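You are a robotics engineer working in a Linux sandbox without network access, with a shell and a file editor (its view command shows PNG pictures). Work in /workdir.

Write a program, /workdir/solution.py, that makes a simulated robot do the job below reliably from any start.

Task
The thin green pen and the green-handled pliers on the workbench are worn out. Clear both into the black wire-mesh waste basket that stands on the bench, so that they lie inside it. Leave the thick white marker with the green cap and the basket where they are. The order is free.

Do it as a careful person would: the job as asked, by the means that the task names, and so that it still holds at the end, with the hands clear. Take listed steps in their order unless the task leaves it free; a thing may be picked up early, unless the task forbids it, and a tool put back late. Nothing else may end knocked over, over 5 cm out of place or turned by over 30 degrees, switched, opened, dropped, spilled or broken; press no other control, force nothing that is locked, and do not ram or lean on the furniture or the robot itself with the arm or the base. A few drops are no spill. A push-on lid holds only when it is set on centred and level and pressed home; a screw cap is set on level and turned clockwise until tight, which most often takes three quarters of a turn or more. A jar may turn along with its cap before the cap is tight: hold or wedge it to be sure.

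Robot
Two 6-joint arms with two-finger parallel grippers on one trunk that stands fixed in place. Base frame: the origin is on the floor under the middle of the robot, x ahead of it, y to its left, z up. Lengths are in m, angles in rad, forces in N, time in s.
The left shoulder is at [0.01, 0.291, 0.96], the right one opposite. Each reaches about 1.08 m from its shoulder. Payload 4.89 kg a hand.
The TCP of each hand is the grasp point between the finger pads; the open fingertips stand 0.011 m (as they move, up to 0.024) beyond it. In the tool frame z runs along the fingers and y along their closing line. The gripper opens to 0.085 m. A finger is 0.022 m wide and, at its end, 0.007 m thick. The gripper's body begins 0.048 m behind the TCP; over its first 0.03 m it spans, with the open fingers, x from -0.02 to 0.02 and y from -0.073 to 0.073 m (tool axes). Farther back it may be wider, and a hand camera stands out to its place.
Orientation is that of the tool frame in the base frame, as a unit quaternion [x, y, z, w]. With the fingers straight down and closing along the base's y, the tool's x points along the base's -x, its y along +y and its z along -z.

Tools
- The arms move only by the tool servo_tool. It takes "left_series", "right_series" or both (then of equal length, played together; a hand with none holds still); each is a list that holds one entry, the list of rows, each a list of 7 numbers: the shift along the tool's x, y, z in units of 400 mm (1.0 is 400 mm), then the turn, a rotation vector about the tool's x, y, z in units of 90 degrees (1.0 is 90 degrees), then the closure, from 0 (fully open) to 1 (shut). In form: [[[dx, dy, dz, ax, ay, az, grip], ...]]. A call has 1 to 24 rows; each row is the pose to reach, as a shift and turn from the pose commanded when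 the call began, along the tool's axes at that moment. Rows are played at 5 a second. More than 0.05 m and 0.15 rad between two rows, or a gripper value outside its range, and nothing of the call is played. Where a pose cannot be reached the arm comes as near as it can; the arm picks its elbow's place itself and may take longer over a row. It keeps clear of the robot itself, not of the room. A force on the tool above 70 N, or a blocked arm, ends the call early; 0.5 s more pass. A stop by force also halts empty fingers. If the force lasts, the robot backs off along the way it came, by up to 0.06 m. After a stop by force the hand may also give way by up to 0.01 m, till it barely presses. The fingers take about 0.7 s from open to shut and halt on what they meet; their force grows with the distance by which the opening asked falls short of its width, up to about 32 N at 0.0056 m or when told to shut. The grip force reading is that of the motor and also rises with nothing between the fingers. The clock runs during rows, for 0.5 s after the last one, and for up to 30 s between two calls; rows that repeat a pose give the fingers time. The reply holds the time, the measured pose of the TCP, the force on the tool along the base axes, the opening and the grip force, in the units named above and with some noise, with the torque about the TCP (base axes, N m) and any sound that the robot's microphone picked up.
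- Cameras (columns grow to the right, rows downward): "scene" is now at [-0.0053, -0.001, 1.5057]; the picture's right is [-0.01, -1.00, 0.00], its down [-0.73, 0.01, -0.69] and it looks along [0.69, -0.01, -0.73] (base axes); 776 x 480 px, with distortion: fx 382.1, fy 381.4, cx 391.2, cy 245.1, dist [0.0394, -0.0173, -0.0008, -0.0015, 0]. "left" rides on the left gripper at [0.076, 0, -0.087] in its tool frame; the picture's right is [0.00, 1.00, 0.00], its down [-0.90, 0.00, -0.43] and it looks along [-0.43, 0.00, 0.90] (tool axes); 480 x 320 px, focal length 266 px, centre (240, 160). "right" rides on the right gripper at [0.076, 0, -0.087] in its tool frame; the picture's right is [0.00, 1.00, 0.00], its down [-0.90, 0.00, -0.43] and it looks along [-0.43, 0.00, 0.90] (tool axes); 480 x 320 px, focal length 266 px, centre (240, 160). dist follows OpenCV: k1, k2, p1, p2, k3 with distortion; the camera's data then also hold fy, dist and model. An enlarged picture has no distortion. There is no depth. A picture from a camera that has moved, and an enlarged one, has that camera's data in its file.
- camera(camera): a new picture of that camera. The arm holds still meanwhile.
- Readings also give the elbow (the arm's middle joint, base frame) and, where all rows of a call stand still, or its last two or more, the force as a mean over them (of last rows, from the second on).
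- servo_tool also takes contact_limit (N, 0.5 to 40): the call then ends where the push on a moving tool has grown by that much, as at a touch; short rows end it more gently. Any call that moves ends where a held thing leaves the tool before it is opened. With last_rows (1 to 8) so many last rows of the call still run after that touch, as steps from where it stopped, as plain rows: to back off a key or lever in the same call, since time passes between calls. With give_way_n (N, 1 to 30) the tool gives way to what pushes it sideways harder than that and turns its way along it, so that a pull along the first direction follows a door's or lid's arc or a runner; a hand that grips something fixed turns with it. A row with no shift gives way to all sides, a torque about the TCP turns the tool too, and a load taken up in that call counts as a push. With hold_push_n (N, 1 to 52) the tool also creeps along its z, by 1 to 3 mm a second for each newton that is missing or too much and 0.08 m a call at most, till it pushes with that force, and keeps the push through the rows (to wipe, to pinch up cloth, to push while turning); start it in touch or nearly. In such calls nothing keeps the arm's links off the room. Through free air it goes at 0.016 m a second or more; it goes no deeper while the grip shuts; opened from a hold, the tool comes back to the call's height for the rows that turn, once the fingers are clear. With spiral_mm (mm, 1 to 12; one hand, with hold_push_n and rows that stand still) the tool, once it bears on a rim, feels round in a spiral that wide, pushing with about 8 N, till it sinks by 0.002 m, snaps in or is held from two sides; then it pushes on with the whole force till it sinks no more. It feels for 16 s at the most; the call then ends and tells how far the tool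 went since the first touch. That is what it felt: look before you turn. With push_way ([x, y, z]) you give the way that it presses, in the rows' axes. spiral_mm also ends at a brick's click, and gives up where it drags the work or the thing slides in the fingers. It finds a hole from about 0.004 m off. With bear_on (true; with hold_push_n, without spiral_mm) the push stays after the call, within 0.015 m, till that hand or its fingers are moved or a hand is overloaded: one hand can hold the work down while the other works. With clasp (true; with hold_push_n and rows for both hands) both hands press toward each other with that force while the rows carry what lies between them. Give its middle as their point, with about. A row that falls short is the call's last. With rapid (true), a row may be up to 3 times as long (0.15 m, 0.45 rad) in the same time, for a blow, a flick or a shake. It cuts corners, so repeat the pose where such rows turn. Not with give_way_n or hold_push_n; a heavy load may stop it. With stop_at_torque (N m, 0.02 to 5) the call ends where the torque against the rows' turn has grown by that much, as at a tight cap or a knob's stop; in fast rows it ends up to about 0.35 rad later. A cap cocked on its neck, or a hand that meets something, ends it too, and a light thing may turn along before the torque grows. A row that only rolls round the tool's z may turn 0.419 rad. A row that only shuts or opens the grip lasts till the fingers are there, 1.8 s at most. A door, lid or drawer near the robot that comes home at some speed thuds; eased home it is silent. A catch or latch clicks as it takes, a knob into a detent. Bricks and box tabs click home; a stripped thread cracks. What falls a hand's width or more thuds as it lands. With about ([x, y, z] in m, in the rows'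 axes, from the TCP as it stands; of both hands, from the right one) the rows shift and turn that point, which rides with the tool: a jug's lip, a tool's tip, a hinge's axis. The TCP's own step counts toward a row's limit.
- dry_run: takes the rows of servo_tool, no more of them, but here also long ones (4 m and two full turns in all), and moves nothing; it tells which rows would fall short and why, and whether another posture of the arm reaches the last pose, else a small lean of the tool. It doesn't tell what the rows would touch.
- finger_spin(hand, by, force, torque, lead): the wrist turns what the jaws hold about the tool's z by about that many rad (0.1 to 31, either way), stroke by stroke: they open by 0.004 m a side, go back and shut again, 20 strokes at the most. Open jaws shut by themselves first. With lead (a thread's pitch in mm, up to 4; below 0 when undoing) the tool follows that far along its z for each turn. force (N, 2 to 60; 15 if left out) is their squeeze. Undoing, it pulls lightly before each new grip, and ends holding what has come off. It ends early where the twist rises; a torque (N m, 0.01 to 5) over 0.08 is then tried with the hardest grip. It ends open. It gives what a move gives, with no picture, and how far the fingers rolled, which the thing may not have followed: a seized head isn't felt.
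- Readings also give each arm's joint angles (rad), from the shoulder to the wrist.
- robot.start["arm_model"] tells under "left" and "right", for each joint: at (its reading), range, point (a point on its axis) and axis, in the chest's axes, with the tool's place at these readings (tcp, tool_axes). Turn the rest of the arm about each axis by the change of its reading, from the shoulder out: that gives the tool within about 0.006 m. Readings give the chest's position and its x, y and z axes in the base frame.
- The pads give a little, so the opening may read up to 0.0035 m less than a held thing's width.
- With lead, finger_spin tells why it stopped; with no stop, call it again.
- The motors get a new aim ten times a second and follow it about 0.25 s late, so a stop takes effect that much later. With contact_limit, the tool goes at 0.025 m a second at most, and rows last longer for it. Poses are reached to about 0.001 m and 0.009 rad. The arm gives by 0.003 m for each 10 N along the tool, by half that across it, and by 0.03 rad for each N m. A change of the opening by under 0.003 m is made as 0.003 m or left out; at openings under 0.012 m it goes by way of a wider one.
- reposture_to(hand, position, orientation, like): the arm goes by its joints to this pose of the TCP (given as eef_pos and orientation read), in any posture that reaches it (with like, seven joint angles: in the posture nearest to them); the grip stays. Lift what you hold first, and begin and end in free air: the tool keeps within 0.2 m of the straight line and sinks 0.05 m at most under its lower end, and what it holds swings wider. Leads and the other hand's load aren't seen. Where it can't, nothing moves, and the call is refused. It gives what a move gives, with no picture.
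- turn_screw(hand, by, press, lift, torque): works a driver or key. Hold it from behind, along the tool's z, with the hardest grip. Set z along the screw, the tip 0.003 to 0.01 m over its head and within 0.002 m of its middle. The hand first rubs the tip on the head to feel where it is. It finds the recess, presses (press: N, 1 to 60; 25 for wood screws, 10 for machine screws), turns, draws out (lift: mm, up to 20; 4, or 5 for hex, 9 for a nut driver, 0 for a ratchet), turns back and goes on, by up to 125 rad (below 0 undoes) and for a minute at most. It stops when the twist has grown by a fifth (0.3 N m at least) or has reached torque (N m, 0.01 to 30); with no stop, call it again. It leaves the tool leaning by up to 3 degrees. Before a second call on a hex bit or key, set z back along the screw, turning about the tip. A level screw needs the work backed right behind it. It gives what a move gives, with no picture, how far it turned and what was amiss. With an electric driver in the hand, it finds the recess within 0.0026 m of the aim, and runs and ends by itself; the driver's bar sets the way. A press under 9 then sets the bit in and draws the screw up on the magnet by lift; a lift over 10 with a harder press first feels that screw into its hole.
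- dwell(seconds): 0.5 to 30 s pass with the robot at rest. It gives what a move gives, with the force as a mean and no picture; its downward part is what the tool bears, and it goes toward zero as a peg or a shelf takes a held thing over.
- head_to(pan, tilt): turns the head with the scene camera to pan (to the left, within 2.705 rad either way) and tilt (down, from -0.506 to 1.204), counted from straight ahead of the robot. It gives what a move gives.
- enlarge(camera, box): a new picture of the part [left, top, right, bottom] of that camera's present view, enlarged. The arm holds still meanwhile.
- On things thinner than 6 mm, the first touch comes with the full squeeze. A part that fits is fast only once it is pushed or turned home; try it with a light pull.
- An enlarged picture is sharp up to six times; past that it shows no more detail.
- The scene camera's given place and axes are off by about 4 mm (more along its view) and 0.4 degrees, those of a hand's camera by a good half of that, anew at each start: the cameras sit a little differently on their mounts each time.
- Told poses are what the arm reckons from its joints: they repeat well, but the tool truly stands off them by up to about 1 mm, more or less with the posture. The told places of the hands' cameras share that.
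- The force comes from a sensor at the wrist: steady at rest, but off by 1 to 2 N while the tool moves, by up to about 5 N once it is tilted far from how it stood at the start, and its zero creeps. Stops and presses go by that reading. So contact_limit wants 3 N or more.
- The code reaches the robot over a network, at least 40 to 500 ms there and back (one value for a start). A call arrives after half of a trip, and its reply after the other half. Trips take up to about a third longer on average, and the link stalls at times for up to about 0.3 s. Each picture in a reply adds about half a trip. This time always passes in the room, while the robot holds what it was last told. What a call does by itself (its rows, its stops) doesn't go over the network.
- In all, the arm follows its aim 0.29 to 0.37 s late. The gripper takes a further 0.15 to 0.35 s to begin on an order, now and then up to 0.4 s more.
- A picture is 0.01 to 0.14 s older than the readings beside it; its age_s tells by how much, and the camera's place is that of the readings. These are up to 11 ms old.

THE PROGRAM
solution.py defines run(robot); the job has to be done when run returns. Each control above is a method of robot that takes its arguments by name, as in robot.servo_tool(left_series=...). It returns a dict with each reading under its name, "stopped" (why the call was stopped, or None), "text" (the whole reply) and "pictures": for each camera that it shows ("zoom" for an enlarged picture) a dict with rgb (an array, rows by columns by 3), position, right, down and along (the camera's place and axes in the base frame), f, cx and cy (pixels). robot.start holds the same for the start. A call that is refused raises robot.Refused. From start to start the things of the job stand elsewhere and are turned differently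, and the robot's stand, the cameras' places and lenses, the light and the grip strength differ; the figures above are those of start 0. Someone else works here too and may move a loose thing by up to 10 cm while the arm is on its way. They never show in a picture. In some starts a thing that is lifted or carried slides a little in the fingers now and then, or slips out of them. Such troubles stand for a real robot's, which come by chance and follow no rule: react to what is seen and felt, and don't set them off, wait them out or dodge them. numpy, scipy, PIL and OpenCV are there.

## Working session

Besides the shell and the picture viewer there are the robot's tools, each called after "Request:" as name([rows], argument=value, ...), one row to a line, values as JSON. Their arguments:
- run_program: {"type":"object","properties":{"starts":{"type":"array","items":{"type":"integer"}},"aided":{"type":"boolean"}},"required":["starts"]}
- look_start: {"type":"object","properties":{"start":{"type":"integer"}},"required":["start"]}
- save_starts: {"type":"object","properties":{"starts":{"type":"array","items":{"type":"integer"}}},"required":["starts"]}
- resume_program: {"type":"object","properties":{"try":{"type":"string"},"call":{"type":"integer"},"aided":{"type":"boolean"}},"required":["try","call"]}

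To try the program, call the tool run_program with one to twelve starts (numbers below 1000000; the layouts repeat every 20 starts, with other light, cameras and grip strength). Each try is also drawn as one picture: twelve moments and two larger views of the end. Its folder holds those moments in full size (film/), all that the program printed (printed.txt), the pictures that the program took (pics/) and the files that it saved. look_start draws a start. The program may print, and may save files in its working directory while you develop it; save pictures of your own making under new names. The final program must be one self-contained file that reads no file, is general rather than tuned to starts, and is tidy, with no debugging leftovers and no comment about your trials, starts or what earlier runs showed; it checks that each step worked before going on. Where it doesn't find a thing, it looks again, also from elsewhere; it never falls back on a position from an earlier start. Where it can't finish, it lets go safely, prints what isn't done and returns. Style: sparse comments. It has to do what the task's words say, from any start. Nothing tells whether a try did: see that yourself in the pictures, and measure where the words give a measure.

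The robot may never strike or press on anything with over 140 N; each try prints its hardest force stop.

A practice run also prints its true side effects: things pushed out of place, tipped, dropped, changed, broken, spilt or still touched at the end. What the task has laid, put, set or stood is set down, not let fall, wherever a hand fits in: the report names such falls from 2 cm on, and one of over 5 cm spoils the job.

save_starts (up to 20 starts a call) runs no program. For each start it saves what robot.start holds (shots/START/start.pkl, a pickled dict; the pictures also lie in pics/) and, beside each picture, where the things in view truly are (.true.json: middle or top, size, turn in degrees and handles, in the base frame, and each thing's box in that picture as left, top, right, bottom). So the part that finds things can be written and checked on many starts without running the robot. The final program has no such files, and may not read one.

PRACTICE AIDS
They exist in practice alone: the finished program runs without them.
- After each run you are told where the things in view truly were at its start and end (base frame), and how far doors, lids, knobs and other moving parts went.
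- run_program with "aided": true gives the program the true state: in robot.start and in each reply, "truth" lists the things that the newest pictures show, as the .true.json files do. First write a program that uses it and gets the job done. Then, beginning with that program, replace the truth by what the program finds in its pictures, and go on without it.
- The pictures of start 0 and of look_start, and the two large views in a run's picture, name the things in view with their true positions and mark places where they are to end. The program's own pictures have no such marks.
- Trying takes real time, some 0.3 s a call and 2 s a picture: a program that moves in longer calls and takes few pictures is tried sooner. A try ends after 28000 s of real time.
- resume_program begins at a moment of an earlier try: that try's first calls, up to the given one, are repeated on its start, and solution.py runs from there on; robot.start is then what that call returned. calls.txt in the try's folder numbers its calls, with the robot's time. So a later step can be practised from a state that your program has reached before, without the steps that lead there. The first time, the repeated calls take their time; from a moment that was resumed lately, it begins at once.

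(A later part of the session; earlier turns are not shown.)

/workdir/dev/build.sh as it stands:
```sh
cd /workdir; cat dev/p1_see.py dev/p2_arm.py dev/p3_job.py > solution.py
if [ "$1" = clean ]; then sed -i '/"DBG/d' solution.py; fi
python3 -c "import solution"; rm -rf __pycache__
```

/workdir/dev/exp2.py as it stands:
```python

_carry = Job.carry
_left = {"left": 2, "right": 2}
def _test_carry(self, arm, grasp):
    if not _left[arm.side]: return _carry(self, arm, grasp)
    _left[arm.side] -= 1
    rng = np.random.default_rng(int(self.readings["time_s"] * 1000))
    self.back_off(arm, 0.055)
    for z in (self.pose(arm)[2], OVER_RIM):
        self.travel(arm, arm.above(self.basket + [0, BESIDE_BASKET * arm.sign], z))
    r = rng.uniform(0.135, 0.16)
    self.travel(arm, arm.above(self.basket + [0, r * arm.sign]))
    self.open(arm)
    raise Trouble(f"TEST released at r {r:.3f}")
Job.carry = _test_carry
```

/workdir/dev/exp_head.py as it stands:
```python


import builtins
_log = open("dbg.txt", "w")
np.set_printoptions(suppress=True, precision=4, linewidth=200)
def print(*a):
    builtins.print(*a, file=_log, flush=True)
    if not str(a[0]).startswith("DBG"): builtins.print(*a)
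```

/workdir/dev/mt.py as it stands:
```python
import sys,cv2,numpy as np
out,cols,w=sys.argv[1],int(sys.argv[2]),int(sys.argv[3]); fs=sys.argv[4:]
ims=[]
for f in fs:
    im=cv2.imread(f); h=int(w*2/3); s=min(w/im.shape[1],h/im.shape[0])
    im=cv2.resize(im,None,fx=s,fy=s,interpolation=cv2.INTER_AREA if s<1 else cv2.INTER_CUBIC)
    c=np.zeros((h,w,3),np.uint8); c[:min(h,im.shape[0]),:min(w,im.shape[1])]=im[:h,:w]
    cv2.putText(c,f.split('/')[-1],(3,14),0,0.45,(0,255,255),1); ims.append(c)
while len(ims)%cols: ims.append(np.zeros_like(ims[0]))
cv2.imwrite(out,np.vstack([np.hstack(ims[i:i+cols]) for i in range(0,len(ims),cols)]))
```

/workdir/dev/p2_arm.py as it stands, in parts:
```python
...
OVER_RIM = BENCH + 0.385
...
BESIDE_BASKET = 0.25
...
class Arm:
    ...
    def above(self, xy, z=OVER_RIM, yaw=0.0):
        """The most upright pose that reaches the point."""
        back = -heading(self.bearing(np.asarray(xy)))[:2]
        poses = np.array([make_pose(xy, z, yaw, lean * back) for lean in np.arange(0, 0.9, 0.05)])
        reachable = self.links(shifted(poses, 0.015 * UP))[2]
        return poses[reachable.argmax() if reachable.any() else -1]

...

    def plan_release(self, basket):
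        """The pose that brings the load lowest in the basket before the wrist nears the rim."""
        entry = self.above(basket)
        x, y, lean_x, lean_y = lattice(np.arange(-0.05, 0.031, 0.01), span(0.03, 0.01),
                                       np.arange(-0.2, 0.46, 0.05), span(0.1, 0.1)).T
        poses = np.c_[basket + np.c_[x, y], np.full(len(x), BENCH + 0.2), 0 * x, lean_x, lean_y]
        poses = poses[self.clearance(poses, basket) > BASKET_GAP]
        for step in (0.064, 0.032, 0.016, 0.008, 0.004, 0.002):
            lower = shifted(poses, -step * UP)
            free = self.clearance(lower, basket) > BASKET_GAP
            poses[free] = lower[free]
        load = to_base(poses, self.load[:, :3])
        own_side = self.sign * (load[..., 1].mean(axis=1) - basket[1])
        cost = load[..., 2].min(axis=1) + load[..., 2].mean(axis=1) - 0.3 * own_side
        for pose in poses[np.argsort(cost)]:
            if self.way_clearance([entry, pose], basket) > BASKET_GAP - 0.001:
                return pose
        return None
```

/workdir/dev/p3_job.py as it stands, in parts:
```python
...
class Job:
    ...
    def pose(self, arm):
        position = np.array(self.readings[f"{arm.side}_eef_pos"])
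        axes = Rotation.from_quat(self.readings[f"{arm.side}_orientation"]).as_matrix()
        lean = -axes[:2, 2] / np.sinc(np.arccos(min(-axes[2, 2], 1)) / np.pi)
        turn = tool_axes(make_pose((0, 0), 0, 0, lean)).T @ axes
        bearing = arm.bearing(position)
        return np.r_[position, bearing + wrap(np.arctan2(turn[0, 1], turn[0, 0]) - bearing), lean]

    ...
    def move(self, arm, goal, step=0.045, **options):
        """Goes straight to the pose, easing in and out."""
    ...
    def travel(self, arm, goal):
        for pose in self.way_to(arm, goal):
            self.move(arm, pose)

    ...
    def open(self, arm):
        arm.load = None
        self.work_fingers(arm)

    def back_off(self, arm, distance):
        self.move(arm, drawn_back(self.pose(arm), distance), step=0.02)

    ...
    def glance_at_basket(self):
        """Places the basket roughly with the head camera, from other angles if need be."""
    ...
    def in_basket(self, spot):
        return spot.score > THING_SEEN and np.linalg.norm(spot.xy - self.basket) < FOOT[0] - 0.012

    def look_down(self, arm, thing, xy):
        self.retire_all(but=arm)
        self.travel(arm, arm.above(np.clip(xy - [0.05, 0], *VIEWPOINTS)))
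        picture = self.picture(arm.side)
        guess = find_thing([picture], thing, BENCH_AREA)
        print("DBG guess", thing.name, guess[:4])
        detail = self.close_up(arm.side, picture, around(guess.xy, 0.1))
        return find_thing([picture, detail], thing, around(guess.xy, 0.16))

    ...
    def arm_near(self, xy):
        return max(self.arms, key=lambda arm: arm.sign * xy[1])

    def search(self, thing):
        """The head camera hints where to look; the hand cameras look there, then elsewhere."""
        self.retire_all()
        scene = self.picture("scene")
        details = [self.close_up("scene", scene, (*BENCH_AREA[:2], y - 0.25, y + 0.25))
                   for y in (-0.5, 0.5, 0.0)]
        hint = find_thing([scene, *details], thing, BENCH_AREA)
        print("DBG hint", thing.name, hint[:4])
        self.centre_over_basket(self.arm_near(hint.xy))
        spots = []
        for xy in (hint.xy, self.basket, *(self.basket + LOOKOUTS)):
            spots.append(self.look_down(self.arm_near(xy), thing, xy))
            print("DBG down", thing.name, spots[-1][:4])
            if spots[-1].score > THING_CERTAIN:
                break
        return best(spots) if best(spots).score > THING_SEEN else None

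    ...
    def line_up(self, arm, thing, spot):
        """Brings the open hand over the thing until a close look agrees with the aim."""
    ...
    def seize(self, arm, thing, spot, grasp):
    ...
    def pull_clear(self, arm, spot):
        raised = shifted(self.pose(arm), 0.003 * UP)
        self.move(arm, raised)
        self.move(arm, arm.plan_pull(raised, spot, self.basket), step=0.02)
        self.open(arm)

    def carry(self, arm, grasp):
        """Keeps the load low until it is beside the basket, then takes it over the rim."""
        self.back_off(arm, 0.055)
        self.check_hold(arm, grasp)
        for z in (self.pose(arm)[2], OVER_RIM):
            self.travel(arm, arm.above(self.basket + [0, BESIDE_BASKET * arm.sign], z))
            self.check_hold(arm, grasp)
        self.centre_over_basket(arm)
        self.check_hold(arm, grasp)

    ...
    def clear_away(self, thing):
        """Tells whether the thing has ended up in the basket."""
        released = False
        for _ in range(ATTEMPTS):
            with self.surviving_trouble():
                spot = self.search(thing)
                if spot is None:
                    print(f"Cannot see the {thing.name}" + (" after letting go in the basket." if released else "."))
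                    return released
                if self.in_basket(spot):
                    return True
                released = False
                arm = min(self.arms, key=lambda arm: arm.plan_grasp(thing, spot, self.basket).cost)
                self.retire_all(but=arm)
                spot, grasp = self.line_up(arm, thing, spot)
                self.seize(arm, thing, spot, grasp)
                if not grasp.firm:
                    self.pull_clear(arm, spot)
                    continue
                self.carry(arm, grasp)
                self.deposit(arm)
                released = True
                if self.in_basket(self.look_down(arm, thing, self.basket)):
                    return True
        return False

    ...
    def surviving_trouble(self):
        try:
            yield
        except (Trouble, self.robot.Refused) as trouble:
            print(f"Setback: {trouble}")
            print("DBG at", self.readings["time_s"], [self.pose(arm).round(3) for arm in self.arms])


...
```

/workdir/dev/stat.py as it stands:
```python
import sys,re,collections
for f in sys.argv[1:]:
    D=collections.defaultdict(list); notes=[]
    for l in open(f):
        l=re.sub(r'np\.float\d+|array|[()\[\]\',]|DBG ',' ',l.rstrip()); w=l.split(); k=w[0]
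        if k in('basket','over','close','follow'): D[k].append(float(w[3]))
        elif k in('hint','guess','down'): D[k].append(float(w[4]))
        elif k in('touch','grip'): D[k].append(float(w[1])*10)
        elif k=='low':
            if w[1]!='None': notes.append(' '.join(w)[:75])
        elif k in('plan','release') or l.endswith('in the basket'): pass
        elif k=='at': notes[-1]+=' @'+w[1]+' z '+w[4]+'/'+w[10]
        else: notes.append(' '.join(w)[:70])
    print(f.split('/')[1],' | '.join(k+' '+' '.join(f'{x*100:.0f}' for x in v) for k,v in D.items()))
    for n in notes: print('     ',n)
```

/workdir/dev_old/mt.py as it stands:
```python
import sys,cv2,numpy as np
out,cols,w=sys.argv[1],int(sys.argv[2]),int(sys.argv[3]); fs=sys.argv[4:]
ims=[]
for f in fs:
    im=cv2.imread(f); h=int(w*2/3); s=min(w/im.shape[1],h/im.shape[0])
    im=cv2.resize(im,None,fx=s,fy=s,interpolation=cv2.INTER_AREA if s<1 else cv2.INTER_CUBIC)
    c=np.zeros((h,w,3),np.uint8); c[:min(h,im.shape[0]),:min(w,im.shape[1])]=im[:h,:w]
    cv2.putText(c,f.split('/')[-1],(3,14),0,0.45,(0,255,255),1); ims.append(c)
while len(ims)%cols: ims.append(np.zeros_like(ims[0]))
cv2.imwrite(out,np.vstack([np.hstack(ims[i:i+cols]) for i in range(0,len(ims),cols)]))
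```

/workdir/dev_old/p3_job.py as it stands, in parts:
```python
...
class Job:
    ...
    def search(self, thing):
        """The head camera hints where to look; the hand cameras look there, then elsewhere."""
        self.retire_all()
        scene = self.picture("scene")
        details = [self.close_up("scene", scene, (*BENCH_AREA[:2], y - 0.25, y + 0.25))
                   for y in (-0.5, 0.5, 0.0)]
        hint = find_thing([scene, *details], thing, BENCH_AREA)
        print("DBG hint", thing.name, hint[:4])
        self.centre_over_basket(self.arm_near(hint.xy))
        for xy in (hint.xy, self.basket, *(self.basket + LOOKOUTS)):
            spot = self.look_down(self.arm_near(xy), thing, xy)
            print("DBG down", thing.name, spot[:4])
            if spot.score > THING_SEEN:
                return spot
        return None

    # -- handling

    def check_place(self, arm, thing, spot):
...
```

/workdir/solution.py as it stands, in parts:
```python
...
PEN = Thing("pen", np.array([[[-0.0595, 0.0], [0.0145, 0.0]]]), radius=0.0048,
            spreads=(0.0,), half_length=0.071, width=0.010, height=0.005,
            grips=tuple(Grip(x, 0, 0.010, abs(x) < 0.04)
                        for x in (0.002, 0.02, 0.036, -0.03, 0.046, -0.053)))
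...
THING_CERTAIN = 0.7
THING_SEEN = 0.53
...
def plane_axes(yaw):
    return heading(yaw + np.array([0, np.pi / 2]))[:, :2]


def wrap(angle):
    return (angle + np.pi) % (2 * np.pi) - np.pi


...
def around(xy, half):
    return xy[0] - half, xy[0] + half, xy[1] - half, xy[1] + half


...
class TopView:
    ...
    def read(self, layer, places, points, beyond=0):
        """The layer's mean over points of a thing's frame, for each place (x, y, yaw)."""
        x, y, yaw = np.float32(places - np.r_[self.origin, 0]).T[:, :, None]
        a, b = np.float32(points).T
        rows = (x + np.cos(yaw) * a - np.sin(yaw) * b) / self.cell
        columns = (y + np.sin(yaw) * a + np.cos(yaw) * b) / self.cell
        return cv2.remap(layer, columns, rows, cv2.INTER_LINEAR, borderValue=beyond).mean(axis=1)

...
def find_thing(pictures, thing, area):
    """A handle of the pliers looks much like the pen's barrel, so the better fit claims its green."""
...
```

View /workdir/runs/014_start137/film.png

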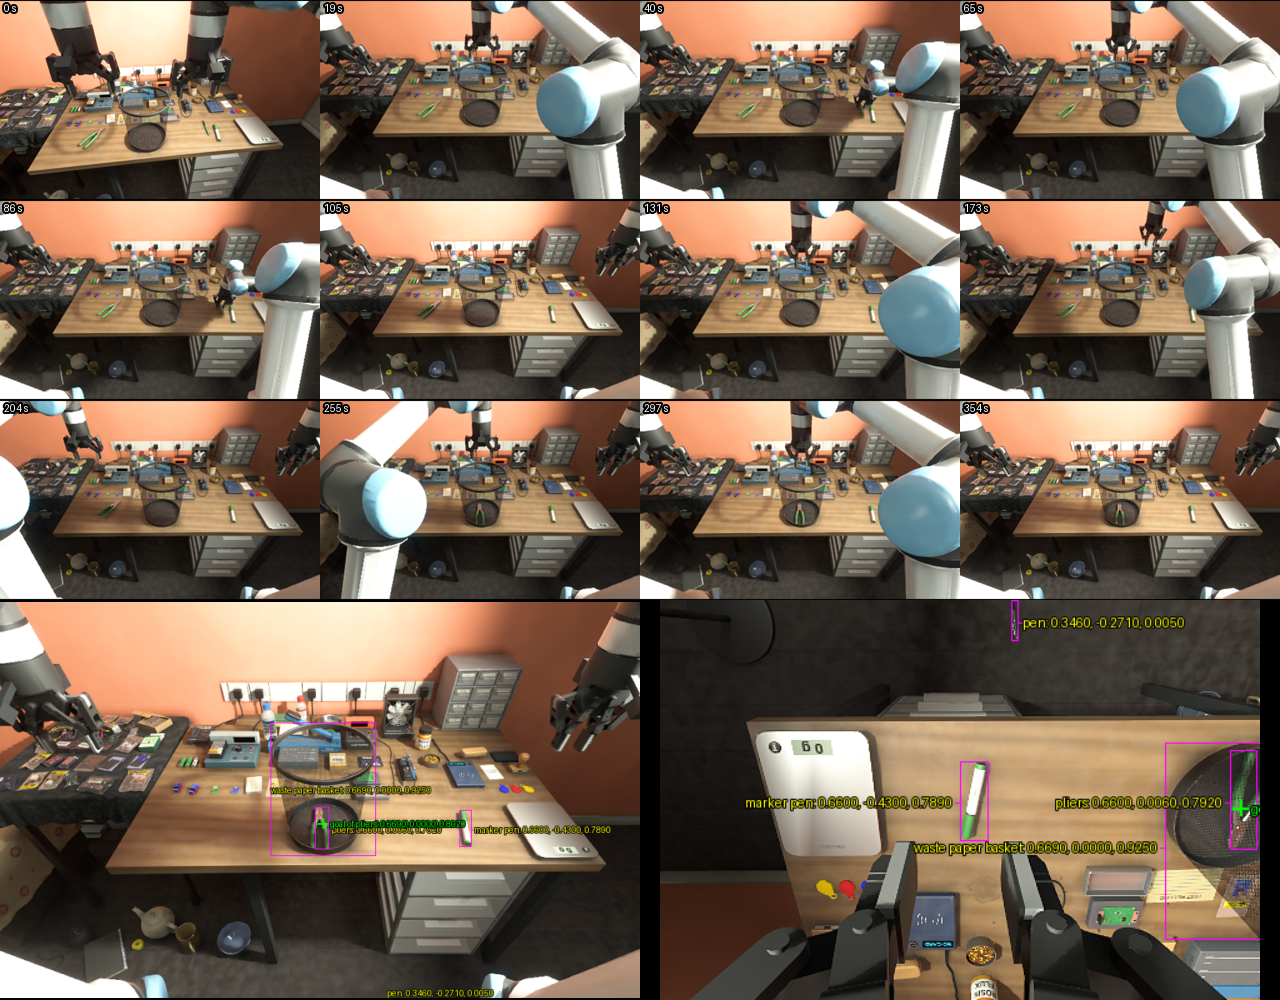

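```bash
cd /workdir && python3 - <<'E'
def sub(f,a,b):
    s=open(f).read(); assert s.count(a)==1,(f,a,s.count(a)); open(f,'w').write(s.replace(a,b))
sub('dev/p2_arm.py','''    def plan_release(self''','''    def plan_carry(self, thing, pose, basket):
        """Poses that keep the load low until it is beside the basket, then take it over the rim."""
        xy, yaw = basket + [0, BESIDE_BASKET * self.sign], 0.0
        if thing is PEN:
            # A falling pen skids lengthwise, so it is kept back from the edge and never aimed at it.
            xy[0] += 0.06
            direction = np.arctan2(*(xy - basket)[::-1])
            yaw = min(direction, wrap(direction + np.pi), key=lambda angle: abs(angle - pose[3]))
        return self.above(xy, pose[2], yaw), self.above(xy, yaw=yaw), self.above(basket, yaw=yaw)

    def plan_release(self''')
f='dev/p3_job.py'
sub(f,'''    def carry(self, arm, grasp):
        """Keeps the load low until it is beside the basket, then takes it over the rim."""
''','''    def carry(self, arm, thing, grasp):
''')
sub(f,'''        for z in (self.pose(arm)[2], OVER_RIM):
            self.travel(arm, arm.above(self.basket + [0, BESIDE_BASKET * arm.sign], z))
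''','''        for pose in arm.plan_carry(thing, self.pose(arm), self.basket):
            self.travel(arm, pose)
''')
sub(f,"self.carry(arm, grasp)","self.carry(arm, thing, grasp)")
E
cat > dev/exp3.py <<'E'

def run(robot):
    job = Job(robot); rng = np.random.default_rng(int(robot.start["left_eef_pos"][0]*1e4))
    for arm in job.arms: job.move(arm, arm.rest)
    job.glance_at_basket(); last = None
    for k in range(11):
        with job.surviving_trouble():
            spot = job.search(PEN)
            if last is not None: print("tilt %.2f ->" % last[1], spot and (plane_axes(last[0][3]) @ (spot.xy - last[0][:2])).round(3)); last = None
            if spot is None or job.in_basket(spot) or k == 10: return
            arm = job.arms[1]
            spot, grasp = job.line_up(arm, PEN, spot); job.seize(arm, PEN, spot, grasp)
            if not grasp.firm: job.pull_clear(arm, spot); continue
            job.back_off(arm, 0.055)
            a, b, c = arm.plan_carry(PEN, job.pose(arm), job.basket)
            tilt = rng.uniform(-.6, .6); b[4:] += tilt * plane_axes(b[3])[0]
            job.travel(arm, a); job.travel(arm, b); job.open(arm); last = b, tilt
E
sh dev/build.sh && cat dev/exp_head.py dev/exp3.py >> solution.py; cat dev/t2.py | head -30
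```

```text
import sys,json,pickle,time; sys.path.insert(0,'.')
from solution import *
np.set_printoptions(suppress=True,linewidth=200)
for i in range(20):
    s=pickle.load(open(f'shots/{i}/start.pkl','rb')); T={t['name']:t for t in json.load(open(f'shots/{i}/pics/000_scene.true.json'))['things']}
    b=np.array(T['waste paper basket']['centre'][:2])
    for th,side in ((PLIERS,'left'),(PEN,'right')):
        a=Arm(s,side); v=TopView([s['pictures']['scene']],(0,.01,0,.01),.78); y=np.radians(T[th.name]['yaw'])
        sp=Spot(np.array(T[th.name]['centre'][:2])+(.007 if th is PLIERS else 0)*heading(y+np.pi/2)[:2],1,y,0,v)
        t=time.time(); g=a.plan_grasp(th,sp,b); a.opening=g.opening
        w=a.route(a.above(sp.xy-[.05,0]),drawn_back(g.pose,HOVER),b)
        a.load=thing_balls(th,sp,g.pose); r=a.plan_release(b); l=to_base(r[None],a.load[:,:3])[0,:,2]-th.height-.784
        print(i,th.name,g.firm,round(g.gap,3),g.pose.round(2),len(w),'rel',(r-np.r_[b,0,0,0,0]).round(3),l.min().round(3),l[1].round(3),a.above(b-[.05,0])[4].round(2),round(time.time()-t,1))
```

Request:
run_program(starts=[208,205,13], aided=true)

```text
start 208: the program ran to its end; ended at 566 s after 268 calls; force stops 0; side effects: none; picture: runs/015_start208/film.png
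truly, at the start (base frame, m): pen middle [0.633, -0.218, 0.785], turned -96.0 degrees; waste paper basket middle [0.67, 0.0, 0.925], turned -90.0 degrees; pliers middle [0.686, 0.268, 0.788], turned -168.0 degrees
truly, at the end (base frame, m): pen middle [0.758, -0.269, 0.785], turned -80.0 degrees; waste paper basket middle [0.67, 0.0, 0.925], turned -90.0 degrees; pliers middle [0.686, 0.268, 0.788], turned -168.0 degrees; soldering iron middle [0.951, -0.31, 0.822], turned -90.0 degrees; solvent tray middle [0.82, -0.164, 0.79], turned -90.0 degrees; marker pen middle [0.66, -0.43, 0.789], turned -10.0 degrees; sprung holder jaw middle [0.9, -0.185, 0.8], slid to -0.0002 (shut 0.0, open 0.01); clamped circuit board middle [0.9, -0.15, 0.796], turned -90.0 degrees; board holder middle [0.9, -0.153, 0.789], turned -90.0 degrees; iron stand middle [0.96, -0.31, 0.805], turned -90.0 degrees
truly, parts that move: sprung holder jaw slides from 0 (shut) to 10 (open) mm: -0.2 at the start, -0.2 to -0.2 on the way, -0.2 at the end; small carton flap turns from 0 (shut) to 88 (open) degrees: 0 at the start, 0 to 0 on the way, 0 at the end; top drawer unit drawer slides from 0 (shut) to 328 (open) mm: 0 at the start, 0 to 0 on the way, 0 at the end; brass wool slides from 0 (shut) to 8 (open) mm: -0 at the start, -0 to -0 on the way, -0 at the end
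tilt -0.19 -> [-0.005 -0.051]
tilt -0.01 -> [-0.008  0.003]
tilt -0.15 -> [0.002 0.016]
tilt 0.33 -> [-0.008  0.005]
tilt -0.42 -> [0.044 0.175]
tilt -0.39 -> [ 0.056 -0.   ]
tilt 0.57 -> [-0.024  0.004]
tilt 0.20 -> [-0.012  0.063]
tilt 0.49 -> [ 0.001 -0.001]
tilt -0.49 -> [0.026 0.021]

start 205: the program ran to its end; ended at 685 s after 254 calls; force stops 0; side effects: pen on the floor; picture: runs/015_start205/film.png
truly, at the start (base frame, m): pen middle [0.593, -0.304, 0.785], turned 105.0 degrees; waste paper basket middle [0.67, -0.05, 0.925], turned -90.0 degrees; pliers middle [0.582, 0.362, 0.788], turned -66.0 degrees
truly, at the end (base frame, m): waste paper basket middle [0.67, -0.05, 0.925], turned -90.0 degrees; pliers middle [0.582, 0.362, 0.788], turned -66.0 degrees; relay module middle [0.86, 0.46, 0.789], turned -85.0 degrees; relay module middle [0.85, 0.4, 0.789], turned -102.0 degrees; marker pen middle [0.66, -0.48, 0.789], turned -10.0 degrees
truly, parts that move: sprung holder jaw slides from 0 (shut) to 10 (open) mm: -0.2 at the start, -0.2 to -0.2 on the way, -0.2 at the end; small carton flap turns from 0 (shut) to 88 (open) degrees: 0 at the start, 0 to 0 on the way, 0 at the end; top drawer unit drawer slides from 0 (shut) to 328 (open) mm: 0 at the start, 0 to 0 on the way, 0 at the end; brass wool slides from 0 (shut) to 8 (open) mm: -0 at the start, -0 to -0 on the way, -0 at the end; test button slides from 0 (shut) to 2 (open) mm: -0 at the start, -0 to -0 on the way, -0 at the end; tester lid turns from 0 (shut) to 95 (open) degrees: -0 at the start, -0 to -0 on the way, -0 at the end; flash button slides from 0 (shut) to 2 (open) mm: -0 at the start, -0 to -0 on the way, -0 at the end; tester pressure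 plate slides from 0 (shut) to 12 (open) mm: -0 at the start, -0 to -0 on the way, -0 at the end
tilt -0.31 -> [-0.014  0.059]
tilt -0.48 -> [-0.703  0.031]
Setback: no room to grip the pen
Setback: no room to grip the pen
Setback: no room to grip the pen
Setback: no room to grip the pen
Setback: no room to grip the pen
Setback: no room to grip the pen
Setback: no room to grip the pen
Setback: no room to grip the pen

start 13: the program ran to its end; ended at 546 s after 259 calls; force stops 0; side effects: none; picture: runs/015_start13/film.png
truly, at the start (base frame, m): pen middle [0.82, -0.228, 0.785], turned 136.0 degrees; waste paper basket middle [0.77, 0.0, 0.925], turned -90.0 degrees; pliers middle [0.789, 0.46, 0.788], turned 2.0 degrees
truly, at the end (base frame, m): pen middle [0.828, -0.241, 0.785], turned -73.0 degrees; waste paper basket middle [0.77, 0.0, 0.925], turned -90.0 degrees; pliers middle [0.789, 0.46, 0.788], turned 2.0 degrees; solvent tray middle [0.92, -0.164, 0.79], turned -90.0 degrees; marker pen middle [0.76, -0.43, 0.789], turned -10.0 degrees; soldering iron middle [1.051, -0.31, 0.822], turned -90.0 degrees; sprung holder jaw middle [1.0, -0.185, 0.8], slid to -0.0002 (shut 0.0, open 0.01); clamped circuit board middle [1.0, -0.15, 0.796], turned -90.0 degrees; board holder middle [1.0, -0.153, 0.789], turned -90.0 degrees
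truly, parts that move: sprung holder jaw slides from 0 (shut) to 10 (open) mm: -0.2 at the start, -0.2 to -0.2 on the way, -0.2 at the end; small carton flap turns from 0 (shut) to 88 (open) degrees: 0 at the start, 0 to 0 on the way, 0 at the end; brass wool slides from 0 (shut) to 8 (open) mm: -0 at the start, -0 to -0 on the way, -0 at the end; enrol button slides from 0 (shut) to 2 (open) mm: -0 at the start, -0 to -0 on the way, -0 at the end; top drawer unit drawer slides from 0 (shut) to 328 (open) mm: 0 at the start, 0 to 0 on the way, 0 at the end
Setback: the place of the pen has changed
tilt 0.19 -> [-0.143  0.004]
tilt 0.03 -> [-0.016 -0.04 ]
tilt 0.56 -> [ 0.001 -0.003]
tilt -0.20 -> [-0.013  0.041]
tilt -0.23 -> [0.006 0.005]
tilt -0.47 -> [-0.019  0.122]
tilt 0.44 -> [-0.006  0.005]
tilt -0.29 -> [-0.058  0.097]
tilt 0.44 -> [-0.007  0.   ]
```

```bash
cd /workdir; cat > dev/drops.py <<'E'
import sys,re,numpy as np
R=[]
for f in sys.argv[1:]:
    L=[re.sub(r'np\.float\d+|array|[()\[\]\',]|DBG |\w+=',' ',l).split() for l in open(f)]
    for w in L:
        if w[0]=='plan': py=float(w[7])
        if w[0]=='follow': flip=np.sign(np.cos(py-float(w[4])))
        if w[0]=='down': d=np.array(w[2:6],float).round(2)
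        if w[0]=='tilt': R.append((float(w[1])*flip,w[3:],d,f[5:17]))
for r in sorted(R,key=lambda r:r[0]): print('tip down %.2f'%r[0],*r[1:])
E
python3 dev/drops.py runs/015_*/dbg.txt; P=runs/015_start205/pics; ls $P | grep png | tail -12 | tr '\n' ' '; tail -14 runs/015_start205/dbg.txt | cut -c1-110
```

```text
tip down -0.49 ['0.026', '0.021'] [ 0.75 -0.26  0.92 -1.4 ] 015_start208
tip down -0.23 ['0.006', '0.005'] [ 0.84 -0.25  0.92 -2.35] 015_start13/
tip down -0.20 ['-0.013', '0.041'] [ 0.79 -0.27  0.84 -0.38] 015_start13/
tip down -0.20 ['-0.012', '0.063'] [ 0.67 -0.27  0.9  -1.13] 015_start208
tip down -0.15 ['0.002', '0.016'] [ 0.74 -0.24  0.76 -1.44] 015_start208
tip down -0.03 ['-0.016', '-0.04'] [ 0.79 -0.24  0.92  0.86] 015_start13/
tip down -0.01 ['-0.008', '0.003'] [ 0.73 -0.23  0.9  -1.07] 015_start208
tip down 0.19 ['-0.143', '0.004'] [ 0.86 -0.39  0.92  1.65] 015_start13/
tip down 0.19 ['-0.005', '-0.051'] [ 0.78 -0.24  0.87 -1.06] 015_start208
tip down 0.29 ['-0.058', '0.097'] [ 0.75 -0.33  0.91 -0.32] 015_start13/
tip down 0.31 ['-0.014', '0.059'] [ 0.78 -0.27  0.91  2.58] 015_start205
tip down 0.33 ['-0.008', '0.005'] [ 0.73 -0.23  0.92 -1.34] 015_start208
tip down 0.39 ['0.056', '-0.'] [ 0.74 -0.3   0.9  -1.37] 015_start208
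tip down 0.42 ['0.044', '0.175'] [ 0.55 -0.24  0.9   2.19] 015_start208
tip down 0.44 ['-0.006', '0.005'] [ 0.83 -0.24  0.92 -1.29] 015_start13/
tip down 0.44 ['-0.007', '0.'] [ 0.83 -0.24  0.75 -1.32] 015_start13/
tip down 0.47 ['-0.019', '0.122'] [ 0.71 -0.3   0.91 -0.48] 015_start13/
tip down 0.48 ['-0.703', '0.031'] [ 0.6   0.39  0.78 -1.15] 015_start205
tip down 0.49 ['0.001', '-0.001'] [ 0.73 -0.24  0.74 -1.36] 015_start208
tip down 0.56 ['0.001', '-0.003'] [ 0.83 -0.25  0.92  1.84] 015_start13/
tip down 0.57 ['-0.024', '0.004'] [ 0.73 -0.22  0.92 -1.43] 015_start208
274_zoom.png 275_zoom.png 276_zoom.png 278_left.png 281_left.png 282_zoom.png 285_right.png 286_zoom.png 290_left.png 291_zoom.png 293_left.png 294_zoom.png DBG down pen (array([0.595 , 0.3922]), np.float64(0.7856500148773193), np.float64(-1.1544640137963147), np.flo
DBG plan Grasp(cost=np.float64(37.53951619461655), gap=np.float64(-0.014547016390077813), pose=array([ 0.6065,
Setback: no room to grip the pen
DBG at 625.3 [array([ 0.668,  0.5  ,  1.165,  0.002,  0.002, -0.002]), array([ 0.501, -0.45 ,  1.194,  0.004, 
DBG hint pen (array([1.1419, 0.6413]), np.float64(0.46757689118385315), np.float64(-1.3962634015954638), np.fl
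DBG over (array([ 0.6667, -0.0503]), np.float32(0.9728383))
DBG guess pen (array([1.1315, 0.2389]), np.float64(0.4266376495361328), np.float64(1.5840627893946122), np.flo
DBG down pen (array([1.1301, 0.2223]), np.float64(0.42686957120895386), np.float64(1.7390627893946133), np.flo
DBG guess pen (array([ 0.6864, -0.4793]), np.float64(0.4295995235443115), np.float64(2.819526803190927), np.fl
DBG down pen (array([ 0.6875, -0.4783]), np.float64(0.4092029333114624), np.float64(2.752260340591212), np.flo
DBG guess pen (array([ 0.916 , -0.1931]), np.float64(0.18549690559165732), np.float64(1.1154640137963145), np.
DBG down pen (array([ 0.8923, -0.1926]), np.float64(0.22889989129081556), np.float64(2.1333951023931954), np.f
DBG guess pen (array([0.5955, 0.3926]), np.float64(0.7193115925294578), np.float64(-1.127464013796315), np.flo
DBG down pen (array([0.595 , 0.3922]), np.float64(0.7859152146123431), np.float64(-1.1614640137963146), np.flo
```

```bash
cd /workdir && P=runs/015_start205/pics; ls $P | grep png | head -36 | tail -14 | tr '\n' ' '; python3 dev/mt.py dev/a.png 2 560 $P/293_left.png $P/294_zoom.png $(ls $P/*_scene.png | sed -n 5p) $(ls runs/015_start205/film/* | tail -1)
```

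```text
058_right.png 062_right.png 075_scene.png 076_zoom.png 077_zoom.png 078_zoom.png 081_left.png 084_left.png 086_zoom.png 090_right.png 091_zoom.png 095_left.png 096_zoom.png 099_left.png 
```

View /workdir/dev/a.png

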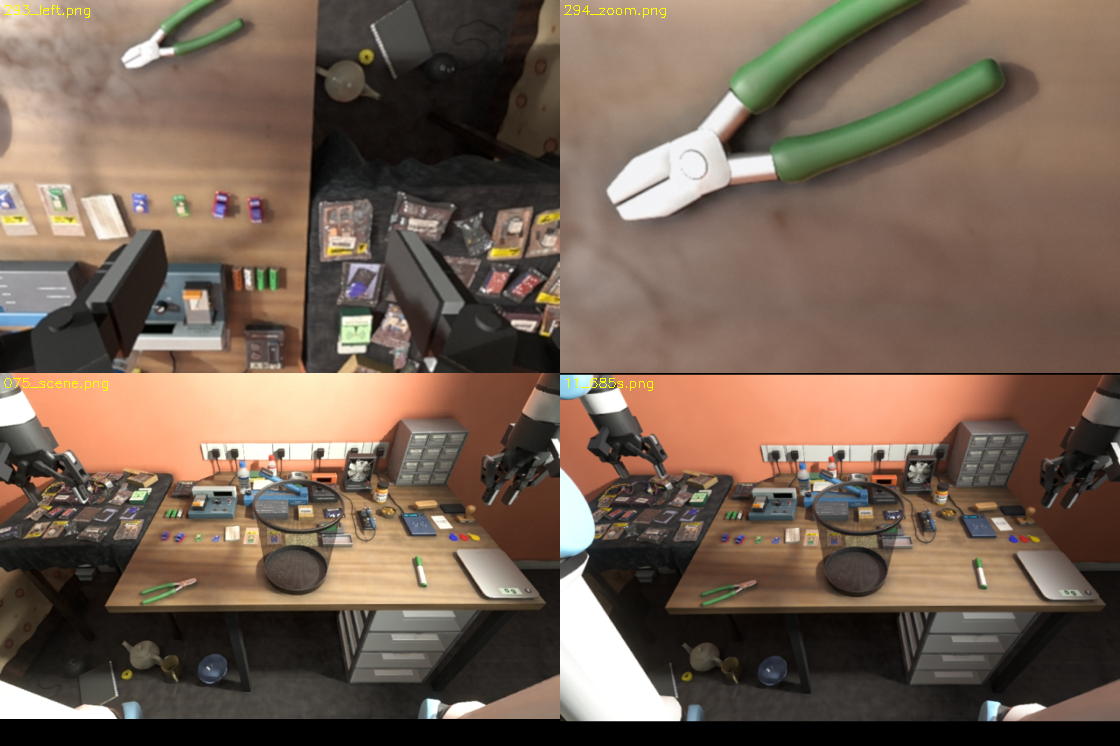

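```bash
cd /workdir && python3 - <<'E'
import re
def sub(f,a,b):
    s=open(f).read(); assert s.count(a)==1,(f,a,s.count(a)); open(f,'w').write(s.replace(a,b))
s=open('dev/p2_arm.py').read(); i=s.index('    def plan_carry'); j=s.index('    def plan_release'); open('dev/p2_arm.py','w').write(s[:i]+s[j:])
f='dev/p3_job.py'
sub(f,'''    def carry(self, arm, thing, grasp):
''','''    def carry(self, arm, thing, grasp):
        """Keeps the load low until it is beside the basket, then takes it over the rim."""
''')
sub(f,'''        for pose in arm.plan_carry(thing, self.pose(arm), self.basket):
            self.travel(arm, pose)
''','''        # The pen can roll, so it rises farther from the bench's front edge.
        xy = self.basket + [0.05 if thing is PEN else 0, BESIDE_BASKET * arm.sign]
        for z in (self.pose(arm)[2], OVER_RIM):
            self.travel(arm, arm.above(xy, z))
''')
sub(f,'''            spots.append(self.look_down(self.arm_near(xy), thing, xy))
            print("DBG down", thing.name, spots[-1][:4])
            if spots[-1].score > THING_CERTAIN:
                break
''','''            spot = self.look_down(self.arm_near(xy), thing, xy)
            if spot.score > THING_SEEN and np.linalg.norm(spot.xy - xy) > 0.08:
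                spot = self.look_down(self.arm_near(spot.xy), thing, spot.xy)
            print("DBG down", thing.name, spot[:4])
            if spot.score > THING_CERTAIN:
                return spot
            spots.append(spot)
''')
sub(f,'''        return find_thing([picture, detail], thing, around(guess.xy, 0.16))''','''        print("DBG fine", find_thing([picture, detail], thing, around(guess.xy, 0.16))[:4]) if xy is self.basket else 0
        return find_thing([picture, detail], thing, around(guess.xy, 0.16))''')
s=open('dev/stat.py').read().replace("'close','follow')","'close','follow','fine')"); open('dev/stat.py','w').write(s)
s=open('dev/exp2.py').read().replace("arm, grasp)","arm, thing, grasp)"); open('dev/exp2.py','w').write(s)
E
sh dev/build.sh && cat dev/exp_head.py >> solution.py; python3 dev/stat.py runs/014_*/dbg.txt | grep -v Setback | sed -E 's/\| close[^|]*//; s/\| guess[^|]*//' | cut -c1-330
```

```text
014_start117 basket 90 | hint 88 89 70 65 78 79 | over 99 96 95 100 98 98 62 | down 91 91 90 88 89 89 | follow 91 91 89 92 89 89 88 86 86 87 87 86 88 87 87 | touch -0 -0 -0 -0 -0 | grip 10 10 50 50 49
014_start137 basket 85 | hint 88 87 67 67 66 | over 95 96 101 98 58 97 | down 91 92 41 45 25 26 29 39 25 23 88 42 44 35 34 34 39 12 23 | follow 91 90 90 90 90 90 86 85 83 | touch -0 -1 -0 | grip 10 10 50
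      Cannot see the pen.
      Cannot see the pen.
      pen: NOT DONE
014_start157 basket 90 | hint 88 65 62 62 | over 75 71 106 102 104 62 | down 89 89 89 89 | follow 90 86 83 88 88 87 87 87 86 88 87 87 | touch -0 -0 0 -0 | grip 10 50 50 50
014_start203 basket 90 | hint 80 79 86 82 81 83 79 80 81 | over 88 87 78 86 72 74 72 73 74 70 46 | down 92 92 88 90 89 89 89 89 89 | follow 91 21 91 90 90 89 90 91 89 89 88 89 89 89 89 89 89 89 89 89 89 89 88 | touch -0 -0 0 -0 -0 -0 -0 | grip 10 49 50 50 51 51 51
014_start205 basket 84 | hint 84 61 | over 99 88 96 57 | down 92 88 | follow 91 91 90 88 90 90 | touch 0 -0 | grip 10 50
014_start206 basket 93 | hint 81 80 82 80 | over 80 80 73 95 91 59 | down 92 91 89 90 | follow 91 0 90 91 91 89 88 88 89 87 86 | touch -0 -0 0 | grip 10 50 50
      low stopped in row 7 left hand : the held thing left the tool; the commande
014_start207 basket 83 | hint 89 85 | over 76 67 83 68 | down 91 87 | follow 91 89 88 87 87 86 | touch -0 -0 | grip 10 50
014_start208 basket 87 | hint 73 90 | over 76 68 102 83 | down 88 91 | follow 88 85 78 91 89 84 | touch -0 -0 | grip 10 50
014_start209 basket 86 | hint 77 85 85 86 | over 93 84 102 100 89 101 | down 84 90 90 87 | follow 88 85 83 89 87 81 89 86 81 | touch -0 0 0 | grip 10 50 50
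014_start210 basket 71 | hint 84 89 | over 72 67 96 77 | down 91 89 | follow 92 80 76 88 86 80 | touch -0 -1 | grip 10 50
014_start211 basket 87 | hint 87 88 56 | over 88 94 82 93 52 | down 91 91 89 | follow 92 0 91 82 70 89 88 87 | touch -1 2 | grip 12 50
014_start219 basket 69 | hint 81 67 87 67 66 | over 91 81 72 99 97 96 57 | down 90 72 91 90 90 | follow 92 0 78 69 65 89 87 86 89 86 87 | touch -1 0 0 | grip 10 50 50
```

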